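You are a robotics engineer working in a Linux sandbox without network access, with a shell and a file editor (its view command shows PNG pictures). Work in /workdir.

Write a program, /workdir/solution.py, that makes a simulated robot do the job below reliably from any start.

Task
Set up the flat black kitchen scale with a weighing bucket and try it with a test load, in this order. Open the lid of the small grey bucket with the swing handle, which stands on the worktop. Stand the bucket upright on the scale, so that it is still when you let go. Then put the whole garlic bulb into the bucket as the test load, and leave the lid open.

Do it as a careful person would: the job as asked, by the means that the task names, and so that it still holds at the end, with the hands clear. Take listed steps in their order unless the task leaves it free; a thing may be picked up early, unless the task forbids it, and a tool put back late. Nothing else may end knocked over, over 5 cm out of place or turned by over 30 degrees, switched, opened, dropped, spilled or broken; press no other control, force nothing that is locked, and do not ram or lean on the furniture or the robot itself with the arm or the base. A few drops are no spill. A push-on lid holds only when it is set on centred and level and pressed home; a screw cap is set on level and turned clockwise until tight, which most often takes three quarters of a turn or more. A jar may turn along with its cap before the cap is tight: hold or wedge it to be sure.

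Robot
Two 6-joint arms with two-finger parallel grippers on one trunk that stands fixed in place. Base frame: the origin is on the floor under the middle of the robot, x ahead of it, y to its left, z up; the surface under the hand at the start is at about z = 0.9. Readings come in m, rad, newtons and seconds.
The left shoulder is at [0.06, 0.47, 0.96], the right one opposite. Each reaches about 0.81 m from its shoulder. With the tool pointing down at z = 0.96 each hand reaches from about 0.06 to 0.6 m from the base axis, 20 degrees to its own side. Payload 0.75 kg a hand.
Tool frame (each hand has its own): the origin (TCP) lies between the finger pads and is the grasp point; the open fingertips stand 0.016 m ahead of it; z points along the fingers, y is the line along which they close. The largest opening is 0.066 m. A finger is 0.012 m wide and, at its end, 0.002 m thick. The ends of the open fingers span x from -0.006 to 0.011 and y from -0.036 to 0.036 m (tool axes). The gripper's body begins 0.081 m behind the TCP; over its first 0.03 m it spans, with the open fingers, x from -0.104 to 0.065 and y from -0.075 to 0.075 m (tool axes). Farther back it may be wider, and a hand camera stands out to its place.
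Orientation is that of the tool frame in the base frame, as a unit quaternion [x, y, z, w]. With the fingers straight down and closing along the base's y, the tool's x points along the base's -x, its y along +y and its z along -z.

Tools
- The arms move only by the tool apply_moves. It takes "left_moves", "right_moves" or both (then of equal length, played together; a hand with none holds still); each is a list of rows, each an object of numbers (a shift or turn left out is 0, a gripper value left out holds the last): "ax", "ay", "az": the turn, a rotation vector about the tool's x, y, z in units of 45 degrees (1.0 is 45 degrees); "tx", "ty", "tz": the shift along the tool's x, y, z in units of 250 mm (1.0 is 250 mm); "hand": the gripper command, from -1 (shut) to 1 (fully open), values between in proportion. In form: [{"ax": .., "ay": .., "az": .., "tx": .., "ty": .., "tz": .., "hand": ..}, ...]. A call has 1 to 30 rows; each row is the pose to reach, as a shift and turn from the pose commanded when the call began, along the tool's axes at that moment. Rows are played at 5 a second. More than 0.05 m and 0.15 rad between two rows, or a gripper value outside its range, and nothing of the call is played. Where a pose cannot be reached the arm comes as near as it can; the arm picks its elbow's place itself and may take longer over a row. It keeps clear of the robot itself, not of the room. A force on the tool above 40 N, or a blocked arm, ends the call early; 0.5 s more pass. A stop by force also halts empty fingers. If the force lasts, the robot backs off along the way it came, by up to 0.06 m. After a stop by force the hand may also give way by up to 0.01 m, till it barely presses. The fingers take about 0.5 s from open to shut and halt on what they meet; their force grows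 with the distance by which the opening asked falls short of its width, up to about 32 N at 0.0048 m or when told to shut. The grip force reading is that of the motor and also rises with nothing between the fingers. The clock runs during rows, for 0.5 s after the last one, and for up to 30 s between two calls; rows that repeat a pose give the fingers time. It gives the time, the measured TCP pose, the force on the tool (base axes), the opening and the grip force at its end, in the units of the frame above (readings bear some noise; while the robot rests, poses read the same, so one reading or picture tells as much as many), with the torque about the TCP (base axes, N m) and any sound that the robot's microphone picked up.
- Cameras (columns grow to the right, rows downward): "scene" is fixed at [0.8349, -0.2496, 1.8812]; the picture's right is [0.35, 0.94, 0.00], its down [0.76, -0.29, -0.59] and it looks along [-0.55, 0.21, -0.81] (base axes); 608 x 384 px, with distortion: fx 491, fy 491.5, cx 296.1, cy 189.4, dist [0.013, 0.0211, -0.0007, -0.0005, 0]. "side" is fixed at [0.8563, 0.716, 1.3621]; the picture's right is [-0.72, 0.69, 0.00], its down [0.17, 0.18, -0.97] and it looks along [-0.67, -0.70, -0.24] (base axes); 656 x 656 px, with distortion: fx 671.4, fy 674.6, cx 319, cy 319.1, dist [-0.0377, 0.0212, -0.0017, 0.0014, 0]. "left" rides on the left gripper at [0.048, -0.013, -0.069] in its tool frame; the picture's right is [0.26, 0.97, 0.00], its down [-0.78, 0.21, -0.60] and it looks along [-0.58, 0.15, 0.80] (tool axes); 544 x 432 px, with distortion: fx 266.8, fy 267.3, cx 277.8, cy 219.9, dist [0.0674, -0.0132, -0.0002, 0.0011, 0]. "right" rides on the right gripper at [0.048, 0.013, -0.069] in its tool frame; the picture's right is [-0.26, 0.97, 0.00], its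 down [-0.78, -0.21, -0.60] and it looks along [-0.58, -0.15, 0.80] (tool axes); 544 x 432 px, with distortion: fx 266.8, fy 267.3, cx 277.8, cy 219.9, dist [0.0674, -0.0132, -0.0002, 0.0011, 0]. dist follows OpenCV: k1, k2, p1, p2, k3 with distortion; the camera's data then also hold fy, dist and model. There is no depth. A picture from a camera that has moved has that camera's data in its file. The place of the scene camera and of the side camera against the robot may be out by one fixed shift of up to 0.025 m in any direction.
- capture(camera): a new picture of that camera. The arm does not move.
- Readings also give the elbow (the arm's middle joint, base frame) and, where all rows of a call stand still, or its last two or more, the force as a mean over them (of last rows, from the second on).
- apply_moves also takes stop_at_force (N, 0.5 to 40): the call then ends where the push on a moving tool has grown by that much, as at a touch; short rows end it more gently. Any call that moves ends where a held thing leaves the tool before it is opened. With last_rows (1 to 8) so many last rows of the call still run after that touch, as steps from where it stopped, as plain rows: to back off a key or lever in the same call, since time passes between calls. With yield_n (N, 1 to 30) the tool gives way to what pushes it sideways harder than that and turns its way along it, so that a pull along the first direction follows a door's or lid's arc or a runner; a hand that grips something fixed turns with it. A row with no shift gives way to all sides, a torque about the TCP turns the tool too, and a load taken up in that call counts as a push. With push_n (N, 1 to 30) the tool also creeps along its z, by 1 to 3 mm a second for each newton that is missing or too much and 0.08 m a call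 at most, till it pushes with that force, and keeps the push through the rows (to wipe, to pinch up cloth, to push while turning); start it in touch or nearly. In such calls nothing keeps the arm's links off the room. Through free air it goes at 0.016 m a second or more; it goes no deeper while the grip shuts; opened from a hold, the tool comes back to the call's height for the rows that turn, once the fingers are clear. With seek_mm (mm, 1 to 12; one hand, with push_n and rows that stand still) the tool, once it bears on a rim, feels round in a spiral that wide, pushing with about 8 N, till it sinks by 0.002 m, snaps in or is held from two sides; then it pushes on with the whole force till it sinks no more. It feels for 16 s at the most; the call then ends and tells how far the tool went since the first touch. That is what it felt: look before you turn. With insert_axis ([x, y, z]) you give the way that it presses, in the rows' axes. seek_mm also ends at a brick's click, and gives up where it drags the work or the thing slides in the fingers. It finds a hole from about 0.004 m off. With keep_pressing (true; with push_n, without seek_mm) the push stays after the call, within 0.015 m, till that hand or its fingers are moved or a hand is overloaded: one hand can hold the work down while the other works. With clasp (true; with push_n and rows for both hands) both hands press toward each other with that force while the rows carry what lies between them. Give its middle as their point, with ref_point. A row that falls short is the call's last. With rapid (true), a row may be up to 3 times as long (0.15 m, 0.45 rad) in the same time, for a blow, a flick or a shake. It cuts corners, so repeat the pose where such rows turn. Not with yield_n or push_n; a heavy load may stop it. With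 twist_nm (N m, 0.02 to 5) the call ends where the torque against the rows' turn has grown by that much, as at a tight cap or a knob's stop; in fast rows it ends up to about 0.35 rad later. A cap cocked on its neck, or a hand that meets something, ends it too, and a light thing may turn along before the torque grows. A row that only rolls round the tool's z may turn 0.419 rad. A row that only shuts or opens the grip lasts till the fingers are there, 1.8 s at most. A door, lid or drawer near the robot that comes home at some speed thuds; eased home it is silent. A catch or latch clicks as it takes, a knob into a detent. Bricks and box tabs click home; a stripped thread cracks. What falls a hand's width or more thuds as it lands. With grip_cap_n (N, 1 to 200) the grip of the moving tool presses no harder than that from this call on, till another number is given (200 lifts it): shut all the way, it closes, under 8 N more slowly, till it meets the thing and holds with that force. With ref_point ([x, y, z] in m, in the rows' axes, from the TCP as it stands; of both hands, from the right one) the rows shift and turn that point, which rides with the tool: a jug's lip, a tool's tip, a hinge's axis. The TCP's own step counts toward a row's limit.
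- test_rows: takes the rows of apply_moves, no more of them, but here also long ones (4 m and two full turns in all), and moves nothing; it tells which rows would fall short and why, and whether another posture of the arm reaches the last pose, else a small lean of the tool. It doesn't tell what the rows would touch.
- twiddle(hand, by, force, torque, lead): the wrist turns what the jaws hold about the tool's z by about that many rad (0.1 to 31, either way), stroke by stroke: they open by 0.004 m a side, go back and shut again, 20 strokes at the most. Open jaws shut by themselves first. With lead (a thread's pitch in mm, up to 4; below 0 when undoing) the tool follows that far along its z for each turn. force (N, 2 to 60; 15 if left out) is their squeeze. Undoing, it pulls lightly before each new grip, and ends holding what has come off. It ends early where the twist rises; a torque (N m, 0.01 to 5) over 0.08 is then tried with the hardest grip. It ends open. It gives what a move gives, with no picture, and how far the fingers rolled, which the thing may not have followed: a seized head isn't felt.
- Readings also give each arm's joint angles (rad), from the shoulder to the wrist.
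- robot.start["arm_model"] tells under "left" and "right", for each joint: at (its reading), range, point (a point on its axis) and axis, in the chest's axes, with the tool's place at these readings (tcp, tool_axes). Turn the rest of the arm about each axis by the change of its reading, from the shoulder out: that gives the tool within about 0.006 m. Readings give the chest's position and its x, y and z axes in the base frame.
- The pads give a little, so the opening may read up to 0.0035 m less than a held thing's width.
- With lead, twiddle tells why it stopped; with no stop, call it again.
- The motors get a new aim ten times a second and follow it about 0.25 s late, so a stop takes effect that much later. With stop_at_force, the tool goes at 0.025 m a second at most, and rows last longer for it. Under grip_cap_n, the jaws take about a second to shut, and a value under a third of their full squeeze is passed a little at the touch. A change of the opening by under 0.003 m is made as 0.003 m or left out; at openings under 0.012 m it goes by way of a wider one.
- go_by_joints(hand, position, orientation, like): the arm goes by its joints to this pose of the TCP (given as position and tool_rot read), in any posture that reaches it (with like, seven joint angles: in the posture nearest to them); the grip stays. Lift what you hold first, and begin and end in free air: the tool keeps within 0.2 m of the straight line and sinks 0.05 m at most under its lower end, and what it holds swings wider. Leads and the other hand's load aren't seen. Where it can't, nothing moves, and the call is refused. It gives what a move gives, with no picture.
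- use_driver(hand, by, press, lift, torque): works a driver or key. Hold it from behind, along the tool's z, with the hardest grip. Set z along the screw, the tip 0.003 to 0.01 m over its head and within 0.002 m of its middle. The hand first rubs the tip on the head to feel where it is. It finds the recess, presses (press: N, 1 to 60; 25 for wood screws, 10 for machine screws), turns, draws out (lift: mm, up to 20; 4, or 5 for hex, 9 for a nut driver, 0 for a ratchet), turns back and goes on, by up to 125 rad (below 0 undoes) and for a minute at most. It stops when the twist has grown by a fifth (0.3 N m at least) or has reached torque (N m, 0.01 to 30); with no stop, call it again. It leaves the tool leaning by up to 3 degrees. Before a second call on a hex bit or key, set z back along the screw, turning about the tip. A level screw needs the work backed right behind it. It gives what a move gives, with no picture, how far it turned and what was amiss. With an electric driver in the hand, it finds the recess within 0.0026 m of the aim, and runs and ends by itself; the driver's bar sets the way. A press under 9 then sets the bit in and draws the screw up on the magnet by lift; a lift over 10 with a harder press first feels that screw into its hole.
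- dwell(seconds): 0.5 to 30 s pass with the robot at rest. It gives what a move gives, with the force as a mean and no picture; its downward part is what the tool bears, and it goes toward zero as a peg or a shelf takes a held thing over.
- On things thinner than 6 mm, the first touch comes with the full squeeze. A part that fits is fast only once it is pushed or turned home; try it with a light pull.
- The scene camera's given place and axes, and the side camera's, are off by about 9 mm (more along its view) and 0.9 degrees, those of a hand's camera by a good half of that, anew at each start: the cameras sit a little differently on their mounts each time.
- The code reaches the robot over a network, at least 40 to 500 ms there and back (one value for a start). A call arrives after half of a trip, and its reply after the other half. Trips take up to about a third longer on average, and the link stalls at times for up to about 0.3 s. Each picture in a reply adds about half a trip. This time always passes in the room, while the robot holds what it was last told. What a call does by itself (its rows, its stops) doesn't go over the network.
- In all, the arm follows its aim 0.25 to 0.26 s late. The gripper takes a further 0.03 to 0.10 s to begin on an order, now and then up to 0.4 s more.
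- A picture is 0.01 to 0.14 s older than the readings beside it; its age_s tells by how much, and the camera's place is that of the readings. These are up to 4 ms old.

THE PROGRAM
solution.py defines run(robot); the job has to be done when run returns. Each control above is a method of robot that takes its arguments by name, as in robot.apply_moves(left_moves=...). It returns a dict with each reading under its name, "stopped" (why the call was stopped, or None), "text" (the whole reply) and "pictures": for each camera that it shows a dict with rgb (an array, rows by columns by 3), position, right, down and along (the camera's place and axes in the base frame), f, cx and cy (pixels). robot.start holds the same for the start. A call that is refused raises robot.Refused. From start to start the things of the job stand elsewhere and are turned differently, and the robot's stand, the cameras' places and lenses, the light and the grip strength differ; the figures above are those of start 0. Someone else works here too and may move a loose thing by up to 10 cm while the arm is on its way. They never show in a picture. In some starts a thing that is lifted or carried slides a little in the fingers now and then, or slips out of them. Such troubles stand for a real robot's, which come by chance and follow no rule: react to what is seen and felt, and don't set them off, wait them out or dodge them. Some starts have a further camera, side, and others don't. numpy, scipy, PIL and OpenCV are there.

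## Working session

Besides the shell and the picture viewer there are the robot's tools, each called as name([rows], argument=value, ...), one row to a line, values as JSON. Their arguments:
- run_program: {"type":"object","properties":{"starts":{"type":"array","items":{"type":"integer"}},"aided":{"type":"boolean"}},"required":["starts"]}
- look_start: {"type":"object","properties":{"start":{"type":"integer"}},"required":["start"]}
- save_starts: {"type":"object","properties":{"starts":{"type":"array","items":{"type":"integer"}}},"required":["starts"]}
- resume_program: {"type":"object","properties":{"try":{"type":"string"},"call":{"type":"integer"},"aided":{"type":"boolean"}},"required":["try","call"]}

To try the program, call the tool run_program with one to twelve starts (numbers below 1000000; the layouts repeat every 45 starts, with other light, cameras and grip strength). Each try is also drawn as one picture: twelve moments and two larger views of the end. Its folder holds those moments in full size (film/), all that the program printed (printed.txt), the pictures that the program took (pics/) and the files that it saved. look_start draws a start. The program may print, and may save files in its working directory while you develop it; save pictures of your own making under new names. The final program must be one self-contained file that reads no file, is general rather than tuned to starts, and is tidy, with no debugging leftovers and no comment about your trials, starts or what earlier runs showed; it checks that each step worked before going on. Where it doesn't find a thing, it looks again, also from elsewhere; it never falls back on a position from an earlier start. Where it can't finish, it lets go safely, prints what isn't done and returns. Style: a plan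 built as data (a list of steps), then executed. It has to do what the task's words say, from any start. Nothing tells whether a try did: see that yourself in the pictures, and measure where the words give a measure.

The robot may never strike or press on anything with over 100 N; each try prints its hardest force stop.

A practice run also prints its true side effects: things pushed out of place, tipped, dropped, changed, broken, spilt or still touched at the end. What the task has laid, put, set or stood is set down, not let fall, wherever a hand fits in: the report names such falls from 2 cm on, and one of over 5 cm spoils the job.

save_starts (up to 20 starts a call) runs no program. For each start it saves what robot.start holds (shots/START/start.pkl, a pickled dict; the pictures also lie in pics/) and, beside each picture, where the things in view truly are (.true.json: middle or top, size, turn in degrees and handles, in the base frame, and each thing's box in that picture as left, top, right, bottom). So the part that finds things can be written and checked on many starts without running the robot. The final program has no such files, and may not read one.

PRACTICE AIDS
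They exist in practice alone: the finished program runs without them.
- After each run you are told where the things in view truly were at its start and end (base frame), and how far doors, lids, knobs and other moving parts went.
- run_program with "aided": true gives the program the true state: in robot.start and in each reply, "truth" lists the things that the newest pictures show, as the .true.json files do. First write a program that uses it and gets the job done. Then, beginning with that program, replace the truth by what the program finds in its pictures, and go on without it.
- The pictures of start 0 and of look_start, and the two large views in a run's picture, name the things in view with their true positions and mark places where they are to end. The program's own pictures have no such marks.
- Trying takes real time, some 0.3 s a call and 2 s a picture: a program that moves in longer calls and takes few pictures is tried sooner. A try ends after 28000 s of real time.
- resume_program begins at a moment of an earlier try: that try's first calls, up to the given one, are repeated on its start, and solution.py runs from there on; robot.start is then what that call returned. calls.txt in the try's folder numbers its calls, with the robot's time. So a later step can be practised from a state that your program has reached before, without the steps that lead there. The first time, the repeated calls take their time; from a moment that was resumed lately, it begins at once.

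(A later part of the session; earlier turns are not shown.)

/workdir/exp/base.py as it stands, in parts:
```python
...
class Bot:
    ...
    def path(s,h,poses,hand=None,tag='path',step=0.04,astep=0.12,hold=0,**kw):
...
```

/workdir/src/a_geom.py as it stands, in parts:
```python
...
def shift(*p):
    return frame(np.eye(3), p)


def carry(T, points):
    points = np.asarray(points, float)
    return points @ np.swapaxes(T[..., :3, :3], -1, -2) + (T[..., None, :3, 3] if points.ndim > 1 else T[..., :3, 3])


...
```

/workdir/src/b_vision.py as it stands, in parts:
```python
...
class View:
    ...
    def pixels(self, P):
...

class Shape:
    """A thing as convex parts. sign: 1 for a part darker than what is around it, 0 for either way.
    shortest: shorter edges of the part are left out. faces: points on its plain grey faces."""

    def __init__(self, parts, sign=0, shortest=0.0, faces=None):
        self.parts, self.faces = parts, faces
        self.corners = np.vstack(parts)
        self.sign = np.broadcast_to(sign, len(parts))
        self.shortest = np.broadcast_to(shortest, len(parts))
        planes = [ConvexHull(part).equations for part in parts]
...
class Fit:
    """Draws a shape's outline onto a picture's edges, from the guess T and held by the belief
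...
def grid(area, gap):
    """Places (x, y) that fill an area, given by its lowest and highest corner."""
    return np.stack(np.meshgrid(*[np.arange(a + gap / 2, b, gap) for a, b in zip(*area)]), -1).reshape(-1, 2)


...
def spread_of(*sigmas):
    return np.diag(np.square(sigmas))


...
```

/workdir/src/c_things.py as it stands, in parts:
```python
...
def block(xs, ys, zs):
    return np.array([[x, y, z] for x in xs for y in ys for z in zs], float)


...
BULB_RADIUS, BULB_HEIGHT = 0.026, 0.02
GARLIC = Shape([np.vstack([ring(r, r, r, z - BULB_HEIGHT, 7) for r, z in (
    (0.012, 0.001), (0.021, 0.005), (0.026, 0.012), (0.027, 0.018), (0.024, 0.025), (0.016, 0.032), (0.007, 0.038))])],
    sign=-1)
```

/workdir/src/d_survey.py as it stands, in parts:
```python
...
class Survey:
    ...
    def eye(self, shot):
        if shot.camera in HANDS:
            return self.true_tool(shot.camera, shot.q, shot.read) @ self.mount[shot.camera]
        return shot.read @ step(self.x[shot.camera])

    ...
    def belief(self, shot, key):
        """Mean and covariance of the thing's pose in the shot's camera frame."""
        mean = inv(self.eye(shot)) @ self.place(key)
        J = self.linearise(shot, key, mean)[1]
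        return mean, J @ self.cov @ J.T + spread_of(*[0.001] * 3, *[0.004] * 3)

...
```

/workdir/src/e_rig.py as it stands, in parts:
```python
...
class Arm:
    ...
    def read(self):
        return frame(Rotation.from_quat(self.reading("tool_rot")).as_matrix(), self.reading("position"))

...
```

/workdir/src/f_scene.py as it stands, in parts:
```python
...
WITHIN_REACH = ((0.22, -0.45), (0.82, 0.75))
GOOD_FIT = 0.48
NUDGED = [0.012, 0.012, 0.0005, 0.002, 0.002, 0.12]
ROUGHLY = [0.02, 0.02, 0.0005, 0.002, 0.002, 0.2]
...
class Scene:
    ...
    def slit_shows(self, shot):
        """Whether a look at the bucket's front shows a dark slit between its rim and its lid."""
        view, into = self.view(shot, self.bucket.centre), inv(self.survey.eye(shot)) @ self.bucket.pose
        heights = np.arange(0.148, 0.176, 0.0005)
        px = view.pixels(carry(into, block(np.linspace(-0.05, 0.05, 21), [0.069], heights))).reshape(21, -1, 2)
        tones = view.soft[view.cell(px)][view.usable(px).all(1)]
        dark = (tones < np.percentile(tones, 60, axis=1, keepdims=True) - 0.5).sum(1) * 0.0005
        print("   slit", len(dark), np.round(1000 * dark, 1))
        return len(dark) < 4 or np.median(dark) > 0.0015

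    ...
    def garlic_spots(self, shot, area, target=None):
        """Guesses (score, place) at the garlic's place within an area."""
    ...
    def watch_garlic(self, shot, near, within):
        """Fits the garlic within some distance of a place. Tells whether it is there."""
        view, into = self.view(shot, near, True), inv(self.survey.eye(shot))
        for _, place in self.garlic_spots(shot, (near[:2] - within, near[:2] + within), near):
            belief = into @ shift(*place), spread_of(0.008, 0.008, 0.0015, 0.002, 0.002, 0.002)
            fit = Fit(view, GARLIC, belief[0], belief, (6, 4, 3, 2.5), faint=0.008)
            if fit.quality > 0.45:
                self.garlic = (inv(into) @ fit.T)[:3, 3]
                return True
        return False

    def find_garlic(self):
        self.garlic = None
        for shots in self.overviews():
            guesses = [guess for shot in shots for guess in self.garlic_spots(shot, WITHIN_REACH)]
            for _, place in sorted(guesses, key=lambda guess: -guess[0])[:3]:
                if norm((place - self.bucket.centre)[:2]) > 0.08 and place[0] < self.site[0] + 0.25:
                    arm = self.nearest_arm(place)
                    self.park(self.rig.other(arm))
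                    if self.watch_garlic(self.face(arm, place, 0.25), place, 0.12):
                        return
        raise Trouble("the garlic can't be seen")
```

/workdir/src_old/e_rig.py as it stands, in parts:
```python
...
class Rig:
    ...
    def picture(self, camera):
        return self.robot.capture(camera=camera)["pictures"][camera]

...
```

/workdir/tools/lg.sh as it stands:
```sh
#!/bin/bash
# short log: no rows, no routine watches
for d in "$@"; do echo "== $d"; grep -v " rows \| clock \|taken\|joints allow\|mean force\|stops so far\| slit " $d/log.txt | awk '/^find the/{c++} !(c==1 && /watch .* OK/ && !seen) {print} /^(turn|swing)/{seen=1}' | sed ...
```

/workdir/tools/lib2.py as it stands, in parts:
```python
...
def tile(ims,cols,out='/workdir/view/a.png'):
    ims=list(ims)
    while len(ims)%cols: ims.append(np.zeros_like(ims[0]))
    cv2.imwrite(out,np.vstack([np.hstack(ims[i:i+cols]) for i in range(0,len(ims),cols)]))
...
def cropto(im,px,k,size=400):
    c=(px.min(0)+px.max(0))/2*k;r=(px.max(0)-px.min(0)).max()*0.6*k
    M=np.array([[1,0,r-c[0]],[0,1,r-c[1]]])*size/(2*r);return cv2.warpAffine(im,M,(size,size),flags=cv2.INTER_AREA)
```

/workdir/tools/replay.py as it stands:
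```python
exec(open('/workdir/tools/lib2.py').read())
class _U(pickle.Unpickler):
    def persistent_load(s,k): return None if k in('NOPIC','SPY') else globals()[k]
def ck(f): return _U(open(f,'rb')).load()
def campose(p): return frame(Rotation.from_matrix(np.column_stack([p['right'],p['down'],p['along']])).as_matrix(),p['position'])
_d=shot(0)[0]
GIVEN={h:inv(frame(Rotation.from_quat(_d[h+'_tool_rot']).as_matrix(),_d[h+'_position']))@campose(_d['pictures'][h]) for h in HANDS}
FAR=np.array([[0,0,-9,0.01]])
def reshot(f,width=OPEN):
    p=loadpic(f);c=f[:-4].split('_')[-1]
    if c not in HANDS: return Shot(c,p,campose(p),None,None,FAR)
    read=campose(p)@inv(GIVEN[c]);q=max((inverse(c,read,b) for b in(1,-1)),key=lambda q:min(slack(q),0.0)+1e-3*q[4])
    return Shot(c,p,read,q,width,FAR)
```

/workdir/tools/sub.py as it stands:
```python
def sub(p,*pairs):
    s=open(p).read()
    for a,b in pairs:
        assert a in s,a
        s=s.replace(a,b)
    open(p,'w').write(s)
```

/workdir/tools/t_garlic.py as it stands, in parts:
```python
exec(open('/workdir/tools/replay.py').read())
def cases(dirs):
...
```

View /workdir/view/a.png

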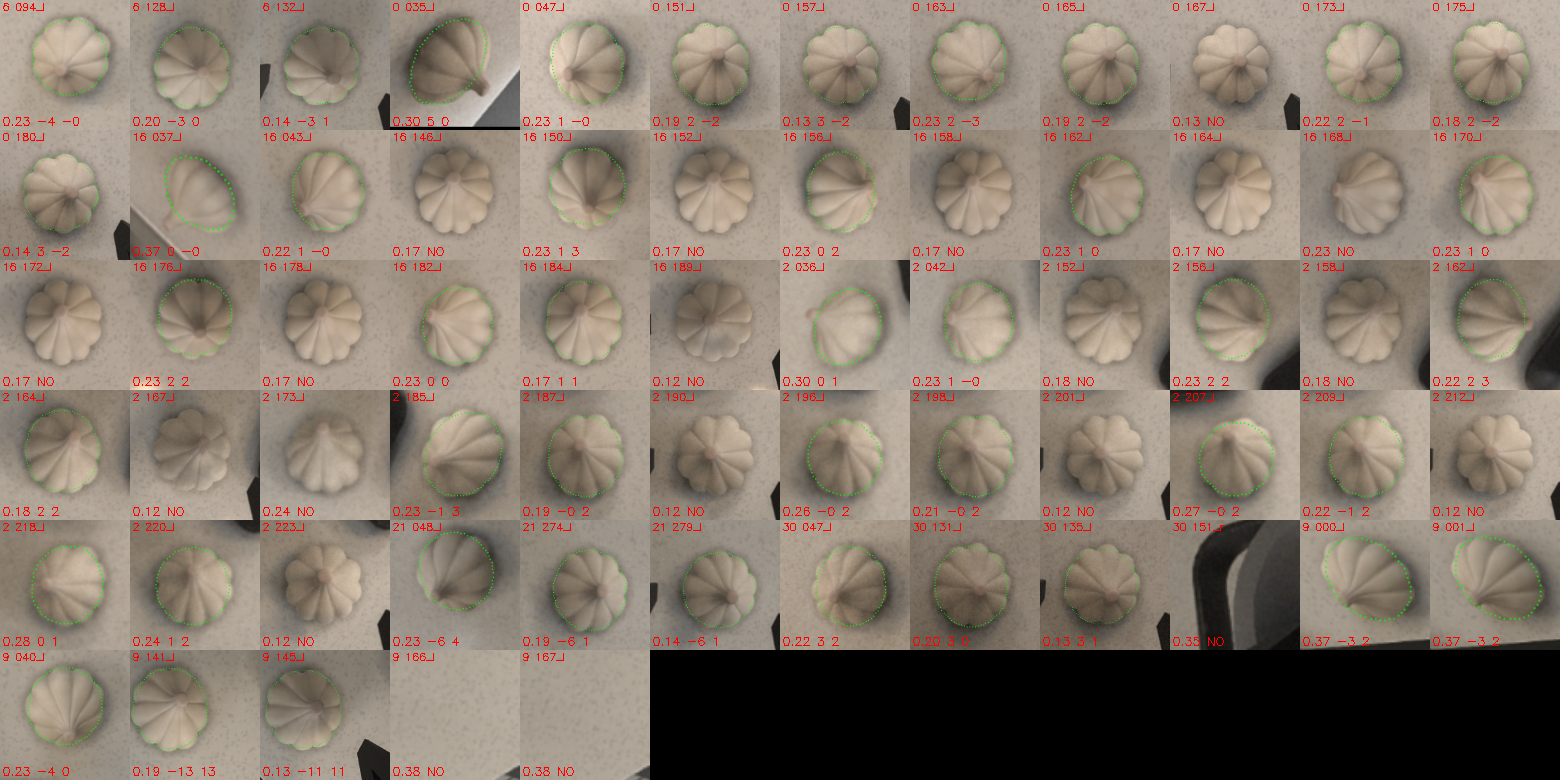

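```bash
cd /workdir && cat > /tmp/e.py <<'E'
import sys;sys.path.insert(0,'/workdir/tools')
from sub import sub
sub('src/b_vision.py',('''class Shape:
''','''def shrunk(picture, k):
    """The picture at k times its size."""
    rgb = cv2.resize(np.ascontiguousarray(picture["rgb"]), None, fx=k, fy=k, interpolation=cv2.INTER_AREA)
    return dict(picture, rgb=rgb, f=k * picture["f"], fy=k * picture.get("fy", picture["f"]),
                cx=k * (picture["cx"] + 0.5) - 0.5, cy=k * (picture["cy"] + 0.5) - 0.5)


class Shape:
'''))
sub('src/f_scene.py',('''        view, into = self.view(shot, near, True), inv(self.survey.eye(shot))
        for _, place''','''        into = inv(self.survey.eye(shot))
        size = shot.picture["f"] * BULB_RADIUS / norm(carry(into, near))
        shot = shot._replace(picture=shrunk(shot.picture, min(1, GS / size)))
        view = self.view(shot, near, True)
        for _, place'''),('''spread_of(0.008, 0.008, 0.0015, 0.002, 0.002, 0.002)
            fit = Fit(view, GARLIC, belief[0], belief, (6, 4, 3, 2.5), faint=0.008)
            if fit.quality > 0.45:''','''spread_of(0.008, 0.008, GZ, 0.002, 0.002, 0.002)
            fit = Fit(view, GARLIC, belief[0], belief, GB, faint=GF)
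            self.gq = fit.quality
            if fit.quality > GQ:'''),('GOOD_FIT = 0.48','GOOD_FIT = 0.48\nGS,GZ,GB,GF,GQ=16,0.003,(4,3,2,1.5),0.008,0.45'))
E
python3 /tmp/e.py; cat > /tmp/t.py <<'E'
__name__='x'
exec(open('/workdir/tools/t_garlic.py').read())
C=list(cases(['runs/019_start6']+sorted(glob.glob('runs/021_start*'))))
C=[c for c in C if not any(k in c[0] for k in('30/pics/151','9/pics/166','9/pics/167'))]
for GS,GB,GF in[(16,(4,3,2,1.5),0.008),(16,(4,3,2),0.008),(12,(3,2,1.5),0.008),(16,(4,3,2,1.5),0.015),(20,(5,3,2),0.008),(12,(3,2,1.5),0.015)]:
    rng=np.random.default_rng(0);GQ=0.0;Q=[];E=[];N=[];SP=[]
    for f,s,scene,g,P,px in C:
        scene.gq=0;ok=scene.watch_garlic(s,g+np.r_[rng.normal(size=2)*0.01,0],0.04);Q.append(scene.gq)
        if ok and '21/' not in f and '9/' not in f: E.append((scene.garlic-g)*1000)
        for k in range(3):
            a=rng.uniform(0,6.3);scene.gq=0;near=g+rng.uniform(0.11,0.2)*np.array([np.cos(a),np.sin(a),0]);scene.watch_garlic(s,near,0.04);N.append(scene.gq)
    print(GS,GB,GF,'pos',np.round(np.sort(Q)[:6],2),'med %.2f'%np.median(Q),'neg',np.round(np.sort(N)[-6:],2),'err',np.round(np.mean(E,0),1),np.round(np.std(E,0),1))
for c in sorted(glob.glob('runs/021_start9/ck*.pkl')):
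    n,T,j=ck(c);print(n,T['garlic bulb']['centre'],j.scene.garlic)
E
OMP_NUM_THREADS=1 python3 /tmp/t.py
```

```text
16 (4, 3, 2, 1.5) 0.008 pos [0.2  0.29 0.45 0.5  0.5  0.51] med 0.64 neg [0.   0.   0.15 0.31 0.34 0.43] err [1.6 0.2 0.8] [5.2 1.4 0.3]
16 (4, 3, 2) 0.008 pos [0.21 0.27 0.53 0.54 0.54 0.57] med 0.68 neg [0.   0.   0.17 0.37 0.4  0.46] err [1.7 0.2 0.5] [5.4 1.4 0.3]
12 (3, 2, 1.5) 0.008 pos [0.16 0.32 0.52 0.52 0.59 0.59] med 0.72 neg [0.21 0.23 0.29 0.39 0.4  0.42] err [1.9 0.  0.4] [6.1 1.5 0.2]
16 (4, 3, 2, 1.5) 0.015 pos [0.08 0.13 0.28 0.33 0.35 0.36] med 0.46 neg [0.   0.   0.05 0.22 0.24 0.28] err [1.8 0.3 0.6] [5.2 1.5 0.3]
20 (5, 3, 2) 0.008 pos [0.18 0.24 0.47 0.5  0.52 0.52] med 0.62 neg [0.   0.   0.15 0.37 0.38 0.4 ] err [1.6 0.3 0.9] [5.3 1.5 0.3]
12 (3, 2, 1.5) 0.015 pos [0.08 0.15 0.34 0.35 0.39 0.39] med 0.53 neg [0.09 0.13 0.18 0.25 0.28 0.29] err [ 2.1 -0.1  0.3] [5.9 1.8 0.2]
2 [0.364, 0.3, 0.926] None
33 [0.364, 0.3, 0.926] [0.3601 0.2993 0.9205]
45 [0.364, 0.3, 0.926] [0.3601 0.2993 0.9205]
62 [0.364, 0.3, 0.926] [0.3601 0.2993 0.9205]
76 [0.364, 0.3, 0.926] [0.3601 0.2993 0.9205]
89 [0.364, 0.3, 0.926] [0.3601 0.2993 0.9205]
116 [0.364, 0.3, 0.926] [0.3601 0.2993 0.9205]
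136 [0.521, 0.213, 0.939] None
```

```bash
cd /workdir && cat > /tmp/t.py <<'E'
__name__='x'
exec(open('/workdir/tools/t_garlic.py').read())
C=list(cases(['runs/019_start6']+sorted(glob.glob('runs/021_start*'))))
C=[c for c in C if not any(k in c[0] for k in('30/pics/151','9/pics/166','9/pics/167'))]
GS,GB,GF=12,(3,2,1.5),0.008
rng=np.random.default_rng(0);GQ=0.45;ims=[]
for f,s,scene,g,P,px in C:
    near=g+np.r_[rng.normal(size=2)*0.01,0]
    scene.gq=0;ok=scene.watch_garlic(s,near,0.04)
    sh=s._replace(picture=shrunk(s.picture,min(1,GS/(s.picture['f']*BULB_RADIUS/norm(P)))))
    sp=scene.garlic_spots(sh,(near[:2]-0.04,near[:2]+0.04),near)
    if not ok or norm(scene.garlic-g)>0.008 or scene.gq<0.58 or sp[0][0]<0.2:
        print(f,ok,'%.2f'%scene.gq,ok and np.round((scene.garlic-g)*1000),[(round(float(a),2),np.round((b-g)*1000)) for a,b in sp])
        v=scene.view(sh,near,True);w=np.clip((v.soft-np.median(v.soft))*700+128,0,255).astype(np.uint8)
        p=v.pixels(P);ims.append(cropto(cv2.cvtColor(w,cv2.COLOR_GRAY2BGR),np.array([p-30,p+30]),1,250))
tile(ims,6)
E
OMP_NUM_THREADS=1 python3 /tmp/t.py
```

```text
runs/021_start16/pics/037_left.png True 0.57 [-2. -5.  2.] [(0.2, array([ -5., -15.,   0.]))]
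runs/021_start16/pics/168_left.png False 0.31 False [(0.23, array([13., -5.,  0.]))]
runs/021_start2/pics/036_left.png True 0.54 [-0. -1.  1.] [(0.33, array([2., 2., 0.]))]
runs/021_start2/pics/167_left.png False 0.28 False [(0.25, array([12., -3.,  0.]))]
runs/021_start2/pics/173_left.png False 0.29 False [(0.16, array([19., -9.,  0.]))]
runs/021_start9/pics/141_left.png True 0.80 [-13.  13.   0.] [(0.36, array([-6., 14.,  0.]))]
runs/021_start9/pics/145_left.png True 0.82 [-10.  11.   0.] [(0.26, array([-1., 12.,  0.]))]
```

View /workdir/view/a.png

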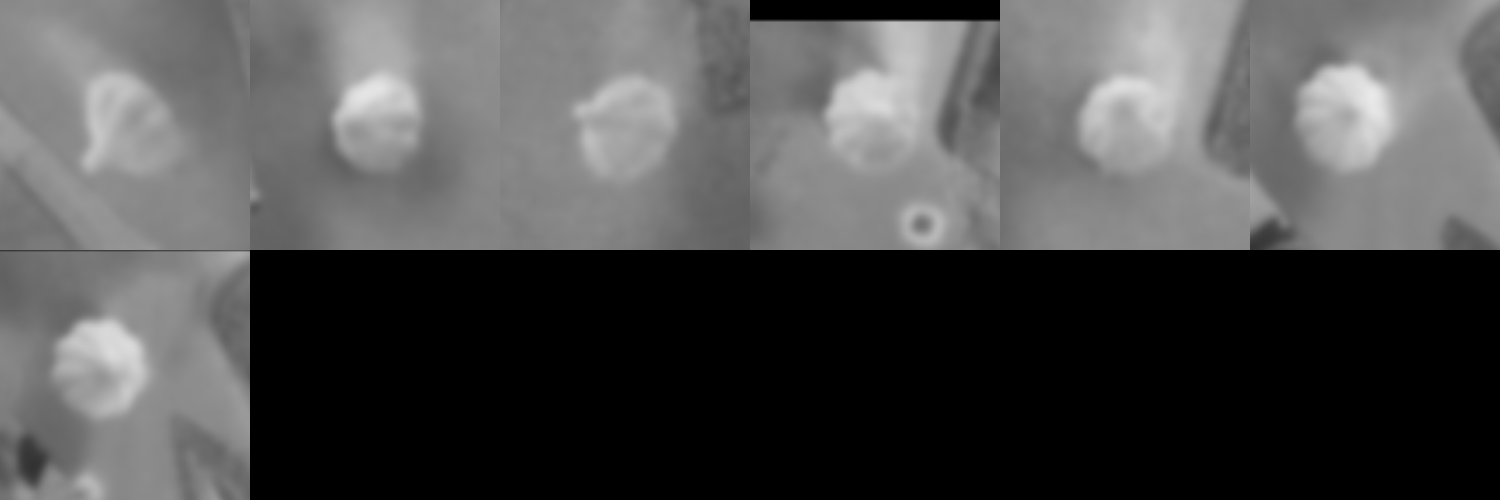

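```bash
cd /workdir && cat > /tmp/e.py <<'E'
import sys,re;sys.path.insert(0,'/workdir/tools')
from sub import sub
s=open('src/f_scene.py').read()
a=s.index("        into = inv(self.survey.eye(shot))\n        size =");b=s.index("    def find_garlic")
s=s[:a]+'''        into = inv(self.survey.eye(shot))
        size = shot.picture["f"] * BULB_RADIUS / norm(carry(into, near))
        shot = shot._replace(picture=shrunk(shot.picture, min(1, 13 / size)))
        view, loose = self.view(shot, near, True), spread_of(0.015, 0.015, 0.003, 0.002, 0.002, 0.002)
        for _, place in self.garlic_spots(shot, (near[:2] - within, near[:2] + within), near):
            starts = [into @ shift(*(place + off)) for off in block(*[(-0.012, 0, 0.012)] * 2, [0])]
            fit = max((Fit(view, GARLIC, T, (T, loose), (3, 2, 1.5), 0.008) for T in starts), key=lambda fit: fit.score)
            self.gq = max(self.gq, fit.quality)
            if fit.quality > GQ:
                self.garlic = np.r_[(inv(into) @ fit.T)[:2, 3], place[2]]
                return True
        return False

'''+s[b:]
open('src/f_scene.py','w').write(s)
E
python3 /tmp/e.py; cat > /tmp/t.py <<'E'
__name__='x'
exec(open('/workdir/tools/t_garlic.py').read())
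import collections
N=collections.Counter()
for d in sorted(glob.glob('/workdir/shots/*')):
    for n,t in shot(int(d.split('/')[-1]))[1].items(): N[n+' '+str([int(1000*x) for x in t.get('size',[])])]+=1
print([k for k,v in N.items() if 'caddy' not in k and 'tap' not in k and 'kettle' not in k and 'drawer' not in k and 'scale' not in k][:40])
C=list(cases(['runs/019_start6']+sorted(glob.glob('runs/021_start*'))))
C=[c for c in C if not any(k in c[0] for k in('30/pics/151','9/pics/166','9/pics/167'))]
rng=np.random.default_rng(0);GQ=0.5;Q=[];E=[];N=[]
for f,s,scene,g,P,px in C:
    scene.gq=0;ok=scene.watch_garlic(s,g+np.r_[rng.normal(size=2)*0.01,0],0.04);Q.append(scene.gq)
    if ok and '21/' not in f and '9/' not in f: E.append((scene.garlic-g)*1000)
    for k in range(4):
        a=rng.uniform(0,6.3);scene.gq=0;near=g+rng.uniform(0.17,0.3)*np.array([np.cos(a),np.sin(a),0]);ok=scene.watch_garlic(s,near,0.1);
        if not(ok and norm(scene.garlic-g)<0.03): N.append((round(float(scene.gq),2),f[9:],ok and scene.garlic))
print('pos',np.round(np.sort(Q)[:6],2),'med %.2f'%np.median(Q),'err',np.round(np.mean(E,0),1),np.round(np.std(E,0),1))
print(sorted(N,key=lambda x:-x[0])[:8])
E
OMP_NUM_THREADS=1 python3 /tmp/t.py
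```

```text
['garlic bulb [56, 56, 51]', 'dish brush [250, 50, 39]', 'green bean [104, 14, 8]', 'baby corn [94, 15, 13]', 'tea towel []', 'green bean [93, 13, 8]', 'baby corn [82, 18, 15]', 'carrot slice [78, 31, 5]', 'green bean [107, 12, 8]']
pos [0.31 0.52 0.53 0.57 0.6  0.61] med 0.72 err [0.5 0.2 0. ] [1.6 1.4 0. ]
[(0.5, 'start21/pics/048_left.png', False), (0.46, 'start2/pics/185_left.png', False), (0.44, 'start2/pics/185_left.png', False), (0.4, 'start16/pics/158_left.png', False), (0.4, 'start16/pics/178_left.png', False), (0.39, 'start2/pics/164_left.png', False), (0.38, 'start16/pics/168_left.png', False), (0.33, 'start2/pics/158_left.png', False)]
```

```bash
cd /workdir && python3 - <<'E'
import sys;sys.path.insert(0,'/workdir/tools')
from sub import sub
sub('src/f_scene.py',("starts = [into @ shift(*(place + off)) for off in block(*[(-0.012, 0, 0.012)] * 2, [0])]","starts = [into @ shift(*xy, place[2]) for xy in grid((place[:2] - 0.025, place[:2] + 0.025), 0.01)]"))
E
time OMP_NUM_THREADS=1 python3 /tmp/t.py | tail -2; tools/lg.sh runs/021_start{0,2,30} | awk '/^==/{p=1} /^(turn|swing)/{p=0} p' ; for s in 0 2 30; do ls runs/021_start$s/pics/*.png | xargs -n1 basename | awk -F_ '$1<62' | tr '\n' ' ' | sed 's/.png//g'; echo; done
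```

```text
pos [0.52 0.54 0.57 0.58 0.61 0.62] med 0.72 err [0.6 0.2 0. ] [1.6 1.4 0. ]
[(0.5, 'start2/pics/185_left.png', array([ 0.4523, -0.0543,  0.92  ])), (0.5, 'start21/pics/048_left.png', False), (0.47, 'start2/pics/185_left.png', False), (0.41, 'start16/pics/178_left.png', False), (0.41, 'start2/pics/164_left.png', False), (0.4, 'start16/pics/158_left.png', False), (0.38, 'start16/pics/168_left.png', False), (0.34, 'start2/pics/158_left.png', False)]
== runs/021_start0
find the things
   #38 est .404 -.140 .900 tab 94 lid 0 handle 94 | TRUE .403 -.138 .900 tab 94 tilt 0 lid -.0 handle -94.0
== runs/021_start2
find the things
   #34 est .539 -.185 .900 tab -107 lid 0 handle 94 | TRUE .539 -.186 .900 tab -108 tilt 0 lid -.0 handle -94.0
== runs/021_start30
find the things
   #38 est .572 -.266 .900 tab 147 lid 0 handle 94 | TRUE .572 -.263 .900 tab 148 tilt 0 lid -.0 handle -94.0
000_left 000_right 000_scene 000_side 001_left 002_right 003_scene 004_side 005_scene 006_side 009_right 011_right 014_right 016_right 020_left 023_left 027_left 030_left 031_scene 032_side 035_left 036_scene 037_side 038_scene 039_side 043_right 047_left 051_right 
000_left 000_right 000_scene 000_side 001_left 002_right 003_scene 004_side 005_scene 006_side 009_right 012_right 015_right 017_right 021_left 024_left 028_left 031_left 032_scene 033_side 036_left 037_scene 038_side 039_scene 040_side 042_left 048_right 060_right 061_right 
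000_left 000_right 000_scene 000_side 001_left 002_right 003_scene 004_side 005_scene 006_side 009_right 012_right 014_right 017_right 023_left 025_left 029_left 032_left 033_scene 034_side 039_right 040_scene 041_side 042_scene 043_side 047_left 051_right 
real	0m15.680s
user	0m14.945s
sys	0m0.772s
```

```bash
cd /workdir && python3 - <<'E'
import sys;sys.path.insert(0,'/workdir/tools')
from sub import sub
sub('src/f_scene.py',("            self.gq = max(self.gq, fit.quality)\n            if fit.quality > GQ:","            if fit.quality > (GOOD_FIT if within > 0.05 else 0.42):"),("\nGS,GZ,GB,GF,GQ=16,0.003,(4,3,2,1.5),0.008,0.45",""),
('        print("   slit", len(dark), np.round(1000 * dark, 1))\n',''))
E
grep -v "taken\|joints allow\|mean force\|stops so far\| slit \| clock " runs/021_start21/log.txt | awk '/^stand the/{p=1} p' | sed -E 's/ 0\./ ./g; s/ cpu.*//; s/ +/ /g' | cut -c1-200 | head -120
```

```text
stand the bucket on the scale
 way left+ merit .24 spare .35 #12
 #94 r rows 10 [ .299 -0.469 1.162] F [ 6. 2. -1.] w .0659 g 0
 #95 l rows 30 [0.402 .008 1.173] F [-4. 7. .] w .0659 g 0
 #96 l rows 1 [0.402 .007 1.173] F [-3. 7. 1.] w .0659 g 0
 #97 watch bucket left OK .61/284/1 .60/285/1 moved 1.1
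 #98 l rows 3 [0.401 .006 1.174] F [-2. 2. 3.] w .0442 g 0
 #99 l rows 3 [ .445 -0.016 1.172] F [-10. 14. -4.] w .0442 g 0
 #100 l rows 1 [ .447 -0.017 1.173] F [-9. 14. -4.] w .0442 g 0
 #101 r rows 10 [ .461 -0.24 1.238] F [-19. -6. -18.] w .0659 g 0
 #103 watch scale right NO .89/11/0 .98/12/0 moved .0
 #104 watch scale scene OK .92/58/0 .93/58/0 moved .7
 #105 l rows 10 [ .535 -0.068 1.173] F [-14. 19. -3.] w .0442 g 0
 #106 l rows 3 [ .536 -0.069 1.174] F [-5. 6. 1.] w .0115 g 34
 #107 l rows 9 [ .538 -0.072 1.205] F [-15. 25. -10.] w .0115 g 33
 #108 l rows 1 [ .535 -0.071 1.225] F [ -4. 10. -11.] w .0115 g 33
 #109 l rows 1 [ .539 -0.074 1.202] F [ 16. -30. .] w .0118 g 34
 #110 l rows 1 [ .538 -0.073 1.201] F [ 9. -11. -11.] w .0115 g 33
 #111 STOP stopped in row 2 (left hand): the force on the tool passed its limit at 40 N (the readings are from after the stop); the commanded pose is now the measured one
 #111 stopped in row 2 (left hand) the force on the tool passed its limit at 40 N (the readings are from after the stop); the commanded pose is now the measured one
 #111 l rows 21 [ .541 -0.073 1.19 ] F [-7. 14. -6.] w .0115 g 33
 #112 STOP stopped in row 9 (left hand): the force on the tool passed its limit at 40 N (the readings are from after the stop); the commanded pose is now the measured one
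 #112 stopped in row 9 (left hand) the force on the tool passed its limit at 40 N (the readings are from after the stop); the commanded pose is now the measured one
 #112 l rows 9 [ .542 -0.072 1.185] F [-12. 23. -8.] w .0115 g 33
 #112 est .486 -0.171 .900 tab -119 lid 108 handle -94 | TRUE .490 -0.174 .898 tab -119 tilt 3 lid 107.3 handle 94.0
 the left arm was stopped: stopped in row 9 (left hand): the force on the tool passed its limit at 40 N (the readings are from after the stop); the commanded pose is now the measured one
 #113 l rows 3 [ .542 -0.072 1.185] F [-8. 14. -4.] w .0445 g 0
 #114 l rows 7 [ .486 -0.043 1.191] F [ 14. -20. 3.] w .0445 g 0
stand the bucket on the scale
 way left+ merit .25 spare .35 #12
 #115 r rows 10 [ .295 -0.472 1.163] F [12. -0. 9.] w .0659 g 0
 #116 l rows 4 [0.408 .013 1.175] F [ 10. -16. 2.] w .0656 g 0
 #117 watch bucket left OK .68/276/0 .68/276/0 moved 3.8
 #118 l rows 3 [0.407 .014 1.175] F [ 8. -16. 2.] w .0445 g 0
 #119 l rows 4 [ .455 -0.01 1.175] F [-10. 14. -5.] w .0445 g 0
 #120 l rows 1 [ .456 -0.011 1.177] F [ 1. -3. 5.] w .0445 g 0
 #121 l rows 1 [ .457 -0.01 1.173] F [ 2. -2. 6.] w .0445 g 0
 #122 l rows 1 [ .456 -0.011 1.173] F [ 2. -1. 6.] w .0445 g 0
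 #123 r rows 10 [ .407 -0.201 1.218] F [-12. -6. -11.] w .0659 g 0
 #125 watch scale right OK .93/52/1 .93/53/0 moved .9
 #126 l rows 10 [ .539 -0.062 1.168] F [-13. 18. -2.] w .0445 g 0
 #127 l rows 3 [ .54 -0.062 1.168] F [-8. 10. 1.] w .0115 g 33
 #128 l rows 9 [ .543 -0.06 1.199] F [-14. 26. -10.] w .0115 g 33
 #129 l rows 2 [ .539 -0.062 1.218] F [-2. 1. -9.] w .0115 g 33
 #130 l rows 1 [ .539 -0.065 1.205] F [ 16. -31. -2.] w .0115 g 32
 #131 l rows 1 [ .541 -0.062 1.205] F [ 17. -27. -5.] w .0115 g 33
 #132 STOP stopped in row 2 (left hand): the force on the tool passed its limit at 40 N (the readings are from after the stop); the commanded pose is now the measured one
 #132 stopped in row 2 (left hand) the force on the tool passed its limit at 40 N (the readings are from after the stop); the commanded pose is now the measured one
 #132 l rows 22 [ .544 -0.061 1.191] F [-12. 22. -9.] w .0115 g 33
 #133 STOP stopped in row 9 (left hand): the force on the tool passed its limit at 40 N (the readings are from after the stop); the commanded pose is now the measured one
 #133 stopped in row 9 (left hand) the force on the tool passed its limit at 40 N (the readings are from after the stop); the commanded pose is now the measured one
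 #133 l rows 9 [ .547 -0.06 1.185] F [-9. 15. -6.] w .0115 g 33
 #133 est .491 -0.152 .900 tab -119 lid 108 handle -94 | TRUE .501 -0.154 .899 tab -119 tilt 5 lid 108.0 handle 94.0
 the left arm was stopped: stopped in row 9 (left hand): the force on the tool passed its limit at 40 N (the readings are from after the stop); the commanded pose is now the measured one
 #134 l rows 3 [ .546 -0.06 1.185] F [-6. 14. -6.] w .0445 g 0
 #135 l rows 7 [ .491 -0.031 1.194] F [ 14. -19. 3.] w .0445 g 0
stand the bucket on the scale
 way left+ merit .20 spare .29 #10
 #136 r rows 10 [ .291 -0.474 1.166] F [12. 1. 8.] w .0659 g 0
 #137 l rows 4 [0.422 .032 1.205] F [ 10. -15. 3.] w .0656 g 0
 #138 watch bucket left OK .66/286/1 .66/286/1 moved 11.6
 #139 l rows 3 [0.421 .032 1.205] F [ 10. -13. 5.] w .0435 g 0
 #140 l rows 4 [0.473 .017 1.193] F [-10. 14. -6.] w .0435 g 0
 #141 l rows 1 [0.475 .014 1.196] F [ 10. -16. 4.] w .0435 g 0
 #142 l rows 1 [0.473 .018 1.198] F [ 10. -17. 6.] w .0435 g 0
 #143 l rows 1 [0.473 .02 1.196] F [-2. 4. -3.] w .0435 g 0
 #144 r rows 21 [ .497 -0.158 1.238] F [-9. -5. -5.] w .0659 g 0
 #146 watch scale right NO .95/14/0 .96/14/0 moved .0
 #147 watch scale scene OK .93/52/0 .94/52/0 moved .7
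 #148 l rows 11 [ .555 -0.033 1.176] F [-16. 21. -9.] w .0435 g 0
 #149 l rows 3 [ .555 -0.033 1.177] F [-13. 16. -1.] w .0115 g 33
 #150 STOP stopped in row 6 (left hand): the held thing left the tool; the commanded pose is now the measured one
 #150 stopped in row 6 (left hand) the held thing left the tool; the commanded pose is now the measured one
 #150 l rows 6 [ .563 -0.03 1.221] F [ 2. -5. 2.] w .0000 g 26
 #150 est .518 -0.138 .909 tab -119 lid 108 handle -94 | TRUE .517 -0.147 .900 tab -114 tilt 0 lid 108.0 handle 94.0
 the left arm was stopped: stopped in row 6 (left hand): the held thing left the tool; the commanded pose is now the measured one
 #151 l rows 3 [ .563 -0.03 1.221] F [-4. 6. -3.] w .0438 g 0
 #152 l rows 7 [0.512 .004 1.239] F [ 18. -21. 10.] w .0438 g 0
stand the bucket on the scale
 way left+ merit .17 spare .27 #12
 #153 r rows 21 [ .289 -0.476 1.17 ] F [12. -0. 9.] w .0659 g 0
 #154 l rows 7 [0.429 .048 1.188] F [ 2. -1. 6.] w .0659 g 0
 #155 watch bucket left OK .65/254/2 .65/254/2 moved 19.6
 #156 l rows 3 [0.428 .046 1.186] F [-1. -2. 5.] w .0438 g 0
 #157 l rows 3 [0.456 .014 1.175] F [-6. 16. -3.] w .0438 g 0
 #158 l rows 1 [0.467 .012 1.171] F [-10. 15. -4.] w .0438 g 0
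 #159 l rows 1 [0.467 .01 1.173] F [-3. 2. -1.] w .0438 g 0
 #160 l rows 1 [0.467 .009 1.17 ] F [ 9. -18. 2.] w .0438 g 0
 #161 r rows 12 [ .371 -0.113 1.193] F [-5. -6. -2.] w .0659 g 0
 #163 watch scale right NO .90/38/2 .96/35/0 moved .0
 #164 watch scale scene OK .90/52/0 .90/52/0 moved .1
 #165 l rows 12 [ .557 -0.03 1.168] F [-10. 12. 1.] w .0438 g 0
 #166 l rows 3 [ .557 -0.03 1.169] F [-8. 8. .] w .0115 g 33
 #167 l rows 9 [ .561 -0.032 1.201] F [-16. 23. -10.] w .0115 g 33
 #168 l rows 1 [ .559 -0.03 1.217] F [-1. 3. -5.] w .0115 g 33
 #169 l rows 1 [ .559 -0.034 1.208] F [ 18. -27. .] w .0115 g 33
 #170 l rows 1 [ .558 -0.034 1.211] F [ 2. -4. -11.] w .0115 g 33
 #171 STOP stopped in row 3 (left hand): the force on the tool passed its limit at 40 N (the readings are from after the stop); the commanded pose is now the measured one
 #171 stopped in row 3 (left hand) the force on the tool passed its limit at 40 N (the readings are from after the stop); the commanded pose is now the measured one
 #171 l rows 16 [ .563 -0.025 1.199] F [-15. 23. -10.] w .0115 g 32
 #172 l rows 7 [ .563 -0.025 1.194] F [ 15. -22. -2.] w .0115 g 33
 #173 STOP stopped in row 1 (left hand): the force on the tool passed its limit at 40 N (the readings are from after the stop); the commanded pose is now the measured one
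 #173 stopped in row 1 (left hand) the force on the tool passed its limit at 40 N (the readings are from after the stop); the commanded pose is now the measured one
 #173 l rows 1 [ .565 -0.024 1.191] F [0. . .] w .0115 g 33
 #173 est .519 -0.130 .909 tab -114 lid 108 handle -94 | TRUE .525 -0.129 .910 tab -114 tilt 3 lid 108.0 handle 94.0
 the left arm was stopped: stopped in row 1 (left hand): the force on the tool passed its limit at 40 N (the readings are from after the stop); the commanded pose is now the measured one
 #174 l rows 3 [ .563 -0.025 1.192] F [ 5. -7. 3.] w .0445 g 0
 #175 l rows 7 [ .503 -0.003 1.196] F [ 14. -19. 3.] w .0445 g 1
stand the bucket on the scale
 way left+ merit .25 spare .35 #12
 #176 r rows 12 [ .285 -0.476 1.172] F [11. 1. 11.] w .0659 g 0
 #177 l rows 4 [0.422 .045 1.169] F [ 9. -15. 2.] w .0656 g 0
 #178 watch bucket left OK .73/202/6 .73/202/6 moved 22.1
 #179 l rows 3 [0.421 .045 1.169] F [ 8. -12. -1.] w .0435 g 0
 #180 l rows 5 [ .465 -0.022 1.182] F [-9. 17. -6.] w .0435 g 0
 #181 l rows 2 [ .467 -0.023 1.204] F [-1. . -6.] w .0435 g 0
 #182 l rows 1 [ .468 -0.019 1.207] F [ 10. -21. 6.] w .0435 g 0
 #183 l rows 1 [ .468 -0.019 1.205] F [ 7. -17. 3.] w .0435 g 0
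 #184 r rows 11 [ .385 -0.14 1.19 ] F [-8. -9. -7.] w .0659 g 0
 #186 watch scale right NO .95/22/1 .99/22/0 moved .0
```

```bash
cd /workdir && sed -n 78,144p src/a_geom.py; sed -n 128,132p runs/021_start21/calls.txt | cut -c1-250; cat tools/plan.sh; wc -l tools/*.py | tail -30
```

```text
def heading(v):
    return np.arctan2(v[..., 1], v[..., 0])


def lean(T):
    return np.arccos(np.clip(T[2, 2], -1, 1))


def apart(A, B):
    """How far the points within a hand's width of two frames lie from each other."""
    x = twist(inv(A) @ B)
    return norm(x[:3]) + 0.08 * norm(x[3:])


def tool(azimuth, tilt, roll=0.0):
    """Fingers leaning by tilt from straight down toward azimuth, rolled about their own axis."""
    return rz(azimuth) @ ry(np.pi - tilt) @ rz(roll)


# ---------------------------------------------------------------- the arms' build

HANDS = ("left", "right")
SHOULDER = {"left": np.array([0.06, 0.47, 0.96]), "right": np.array([0.06, -0.47, 0.96])}
SENSE = {"left": -1, "right": 1}
UPPER_ARM, FOREARM, WRIST_TO_TCP, ELBOW_SET = 0.30585, 0.3, 0.1997, 0.196
LOW = np.array([-3.054, -1.815, 0.035, -3.054, -1.8326, -3.054])
HIGH = np.array([3.054, 1.2217, 3.1067, 3.054, 2.199, 3.054])
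OPEN = 0.066


def links(hand, q):
    """Elbow, wrist and tool frame at one or many sets of joint angles."""
    s, q = SENSE[hand], np.moveaxis(q, -1, 0)
    R = rz(s * q[0])
    elbow = SHOULDER[hand] + UPPER_ARM * (R @ ry(q[1] + ELBOW_SET))[..., 2]
    R = R @ ry(q[1] + q[2])
    wrist = elbow + FOREARM * R[..., 2]
    R = R @ rz(s * q[3]) @ ry(q[4]) @ rz(s * q[5])
    return elbow, wrist, frame(R, wrist + WRIST_TO_TCP * R[..., 2])


def forward(hand, q):
    return links(hand, q)[2]


def inverse(hand, T, bent):
    """Joint angles for one or many tool frames, with the wrist bent to the side given by the sign of
    bent. Out of reach, the elbow comes out overstretched."""
    R = T[..., :3, :3]
    x, y, z = np.moveaxis(T[..., :3, 3] - WRIST_TO_TCP * R[..., 2] - SHOULDER[hand], -1, 0)
    bend = (x * x + y * y + z * z - UPPER_ARM ** 2 - FOREARM ** 2) / (2 * UPPER_ARM * FOREARM)
    bend, swivel = np.arccos(np.clip(bend, -1, 1)) - np.maximum(bend - 1, 0), np.arctan2(y, x)
    rise = np.arctan2(np.hypot(x, y), z) - np.arctan2(FOREARM * np.sin(bend), UPPER_ARM + FOREARM * np.cos(bend))
    a, b, c, d = np.cos(swivel), np.sin(swivel), np.cos(rise + bend), np.sin(rise + bend)
    forearm = np.stack([a * c, b * c, -d, -b, a, 0 * a, a * d, b * d, c], -1).reshape(R.shape)
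    M, s, g = forearm @ R, SENSE[hand], np.copysign(1, bent)
    return np.stack([s * swivel, rise - ELBOW_SET, bend + ELBOW_SET, s * np.arctan2(g * M[..., 1, 2], g * M[..., 0, 2]),
                     g * np.arccos(np.clip(M[..., 2, 2], -1, 1)), s * np.arctan2(g * M[..., 2, 1], -g * M[..., 2, 0])], -1)


def slack(q):
    """How far the joints are from their limits, a stretched elbow and a straight wrist (rad)."""
    limits = np.minimum(q - LOW, HIGH - q).min(-1)
    return np.minimum(limits, np.minimum(q[..., 2] - 0.45, np.abs(q[..., 4]) - 0.1))

128 294.9 s apply_moves
129 296.1 s apply_moves
130 297.1 s apply_moves
131 298.0 s apply_moves
132 299.1 s apply_moves
#!/bin/bash
cd /workdir; A=$1; B=$2; M=$(( (A+B)/2 ))
OMP_NUM_THREADS=1 python3 tools/t_plan.py $A $M $3 > /tmp/p1.txt 2>&1 & OMP_NUM_THREADS=1 python3 tools/t_plan.py $M $B $((${3:-0}+100)) > /tmp/p2.txt 2>&1; wait
cat /tmp/p1.txt /tmp/p2.txt | sed -E 's/\/[-0-9.]+//g; s/0\././g; s/ ~//g; s/([ABC][lr][-+]\([-.0-9]+) #[0-9]+/\1/g' | cut -c1-260
    7 tools/bench.py
   19 tools/bundle.py
   28 tools/cal_caddy.py
   51 tools/cal_fing.py
   24 tools/cal_scale.py
   18 tools/cal_scale2.py
   16 tools/crop.py
   19 tools/errmodel.py
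   16 tools/errmodel2.py
   12 tools/fitall.py
   17 tools/lag.py
    5 tools/lay.py
   19 tools/lib.py
   22 tools/lib2.py
   21 tools/mkbench.py
   28 tools/mock.py
   16 tools/mont.py
   13 tools/replay.py
    6 tools/showfix.py
    6 tools/sub.py
   12 tools/summ.py
   22 tools/t_find.py
   22 tools/t_garlic.py
   53 tools/t_plan.py
   13 tools/t_survey.py
   14 tools/t_sweep.py
    6 tools/v.py
   15 tools/zoomtab.py
  520 total
```

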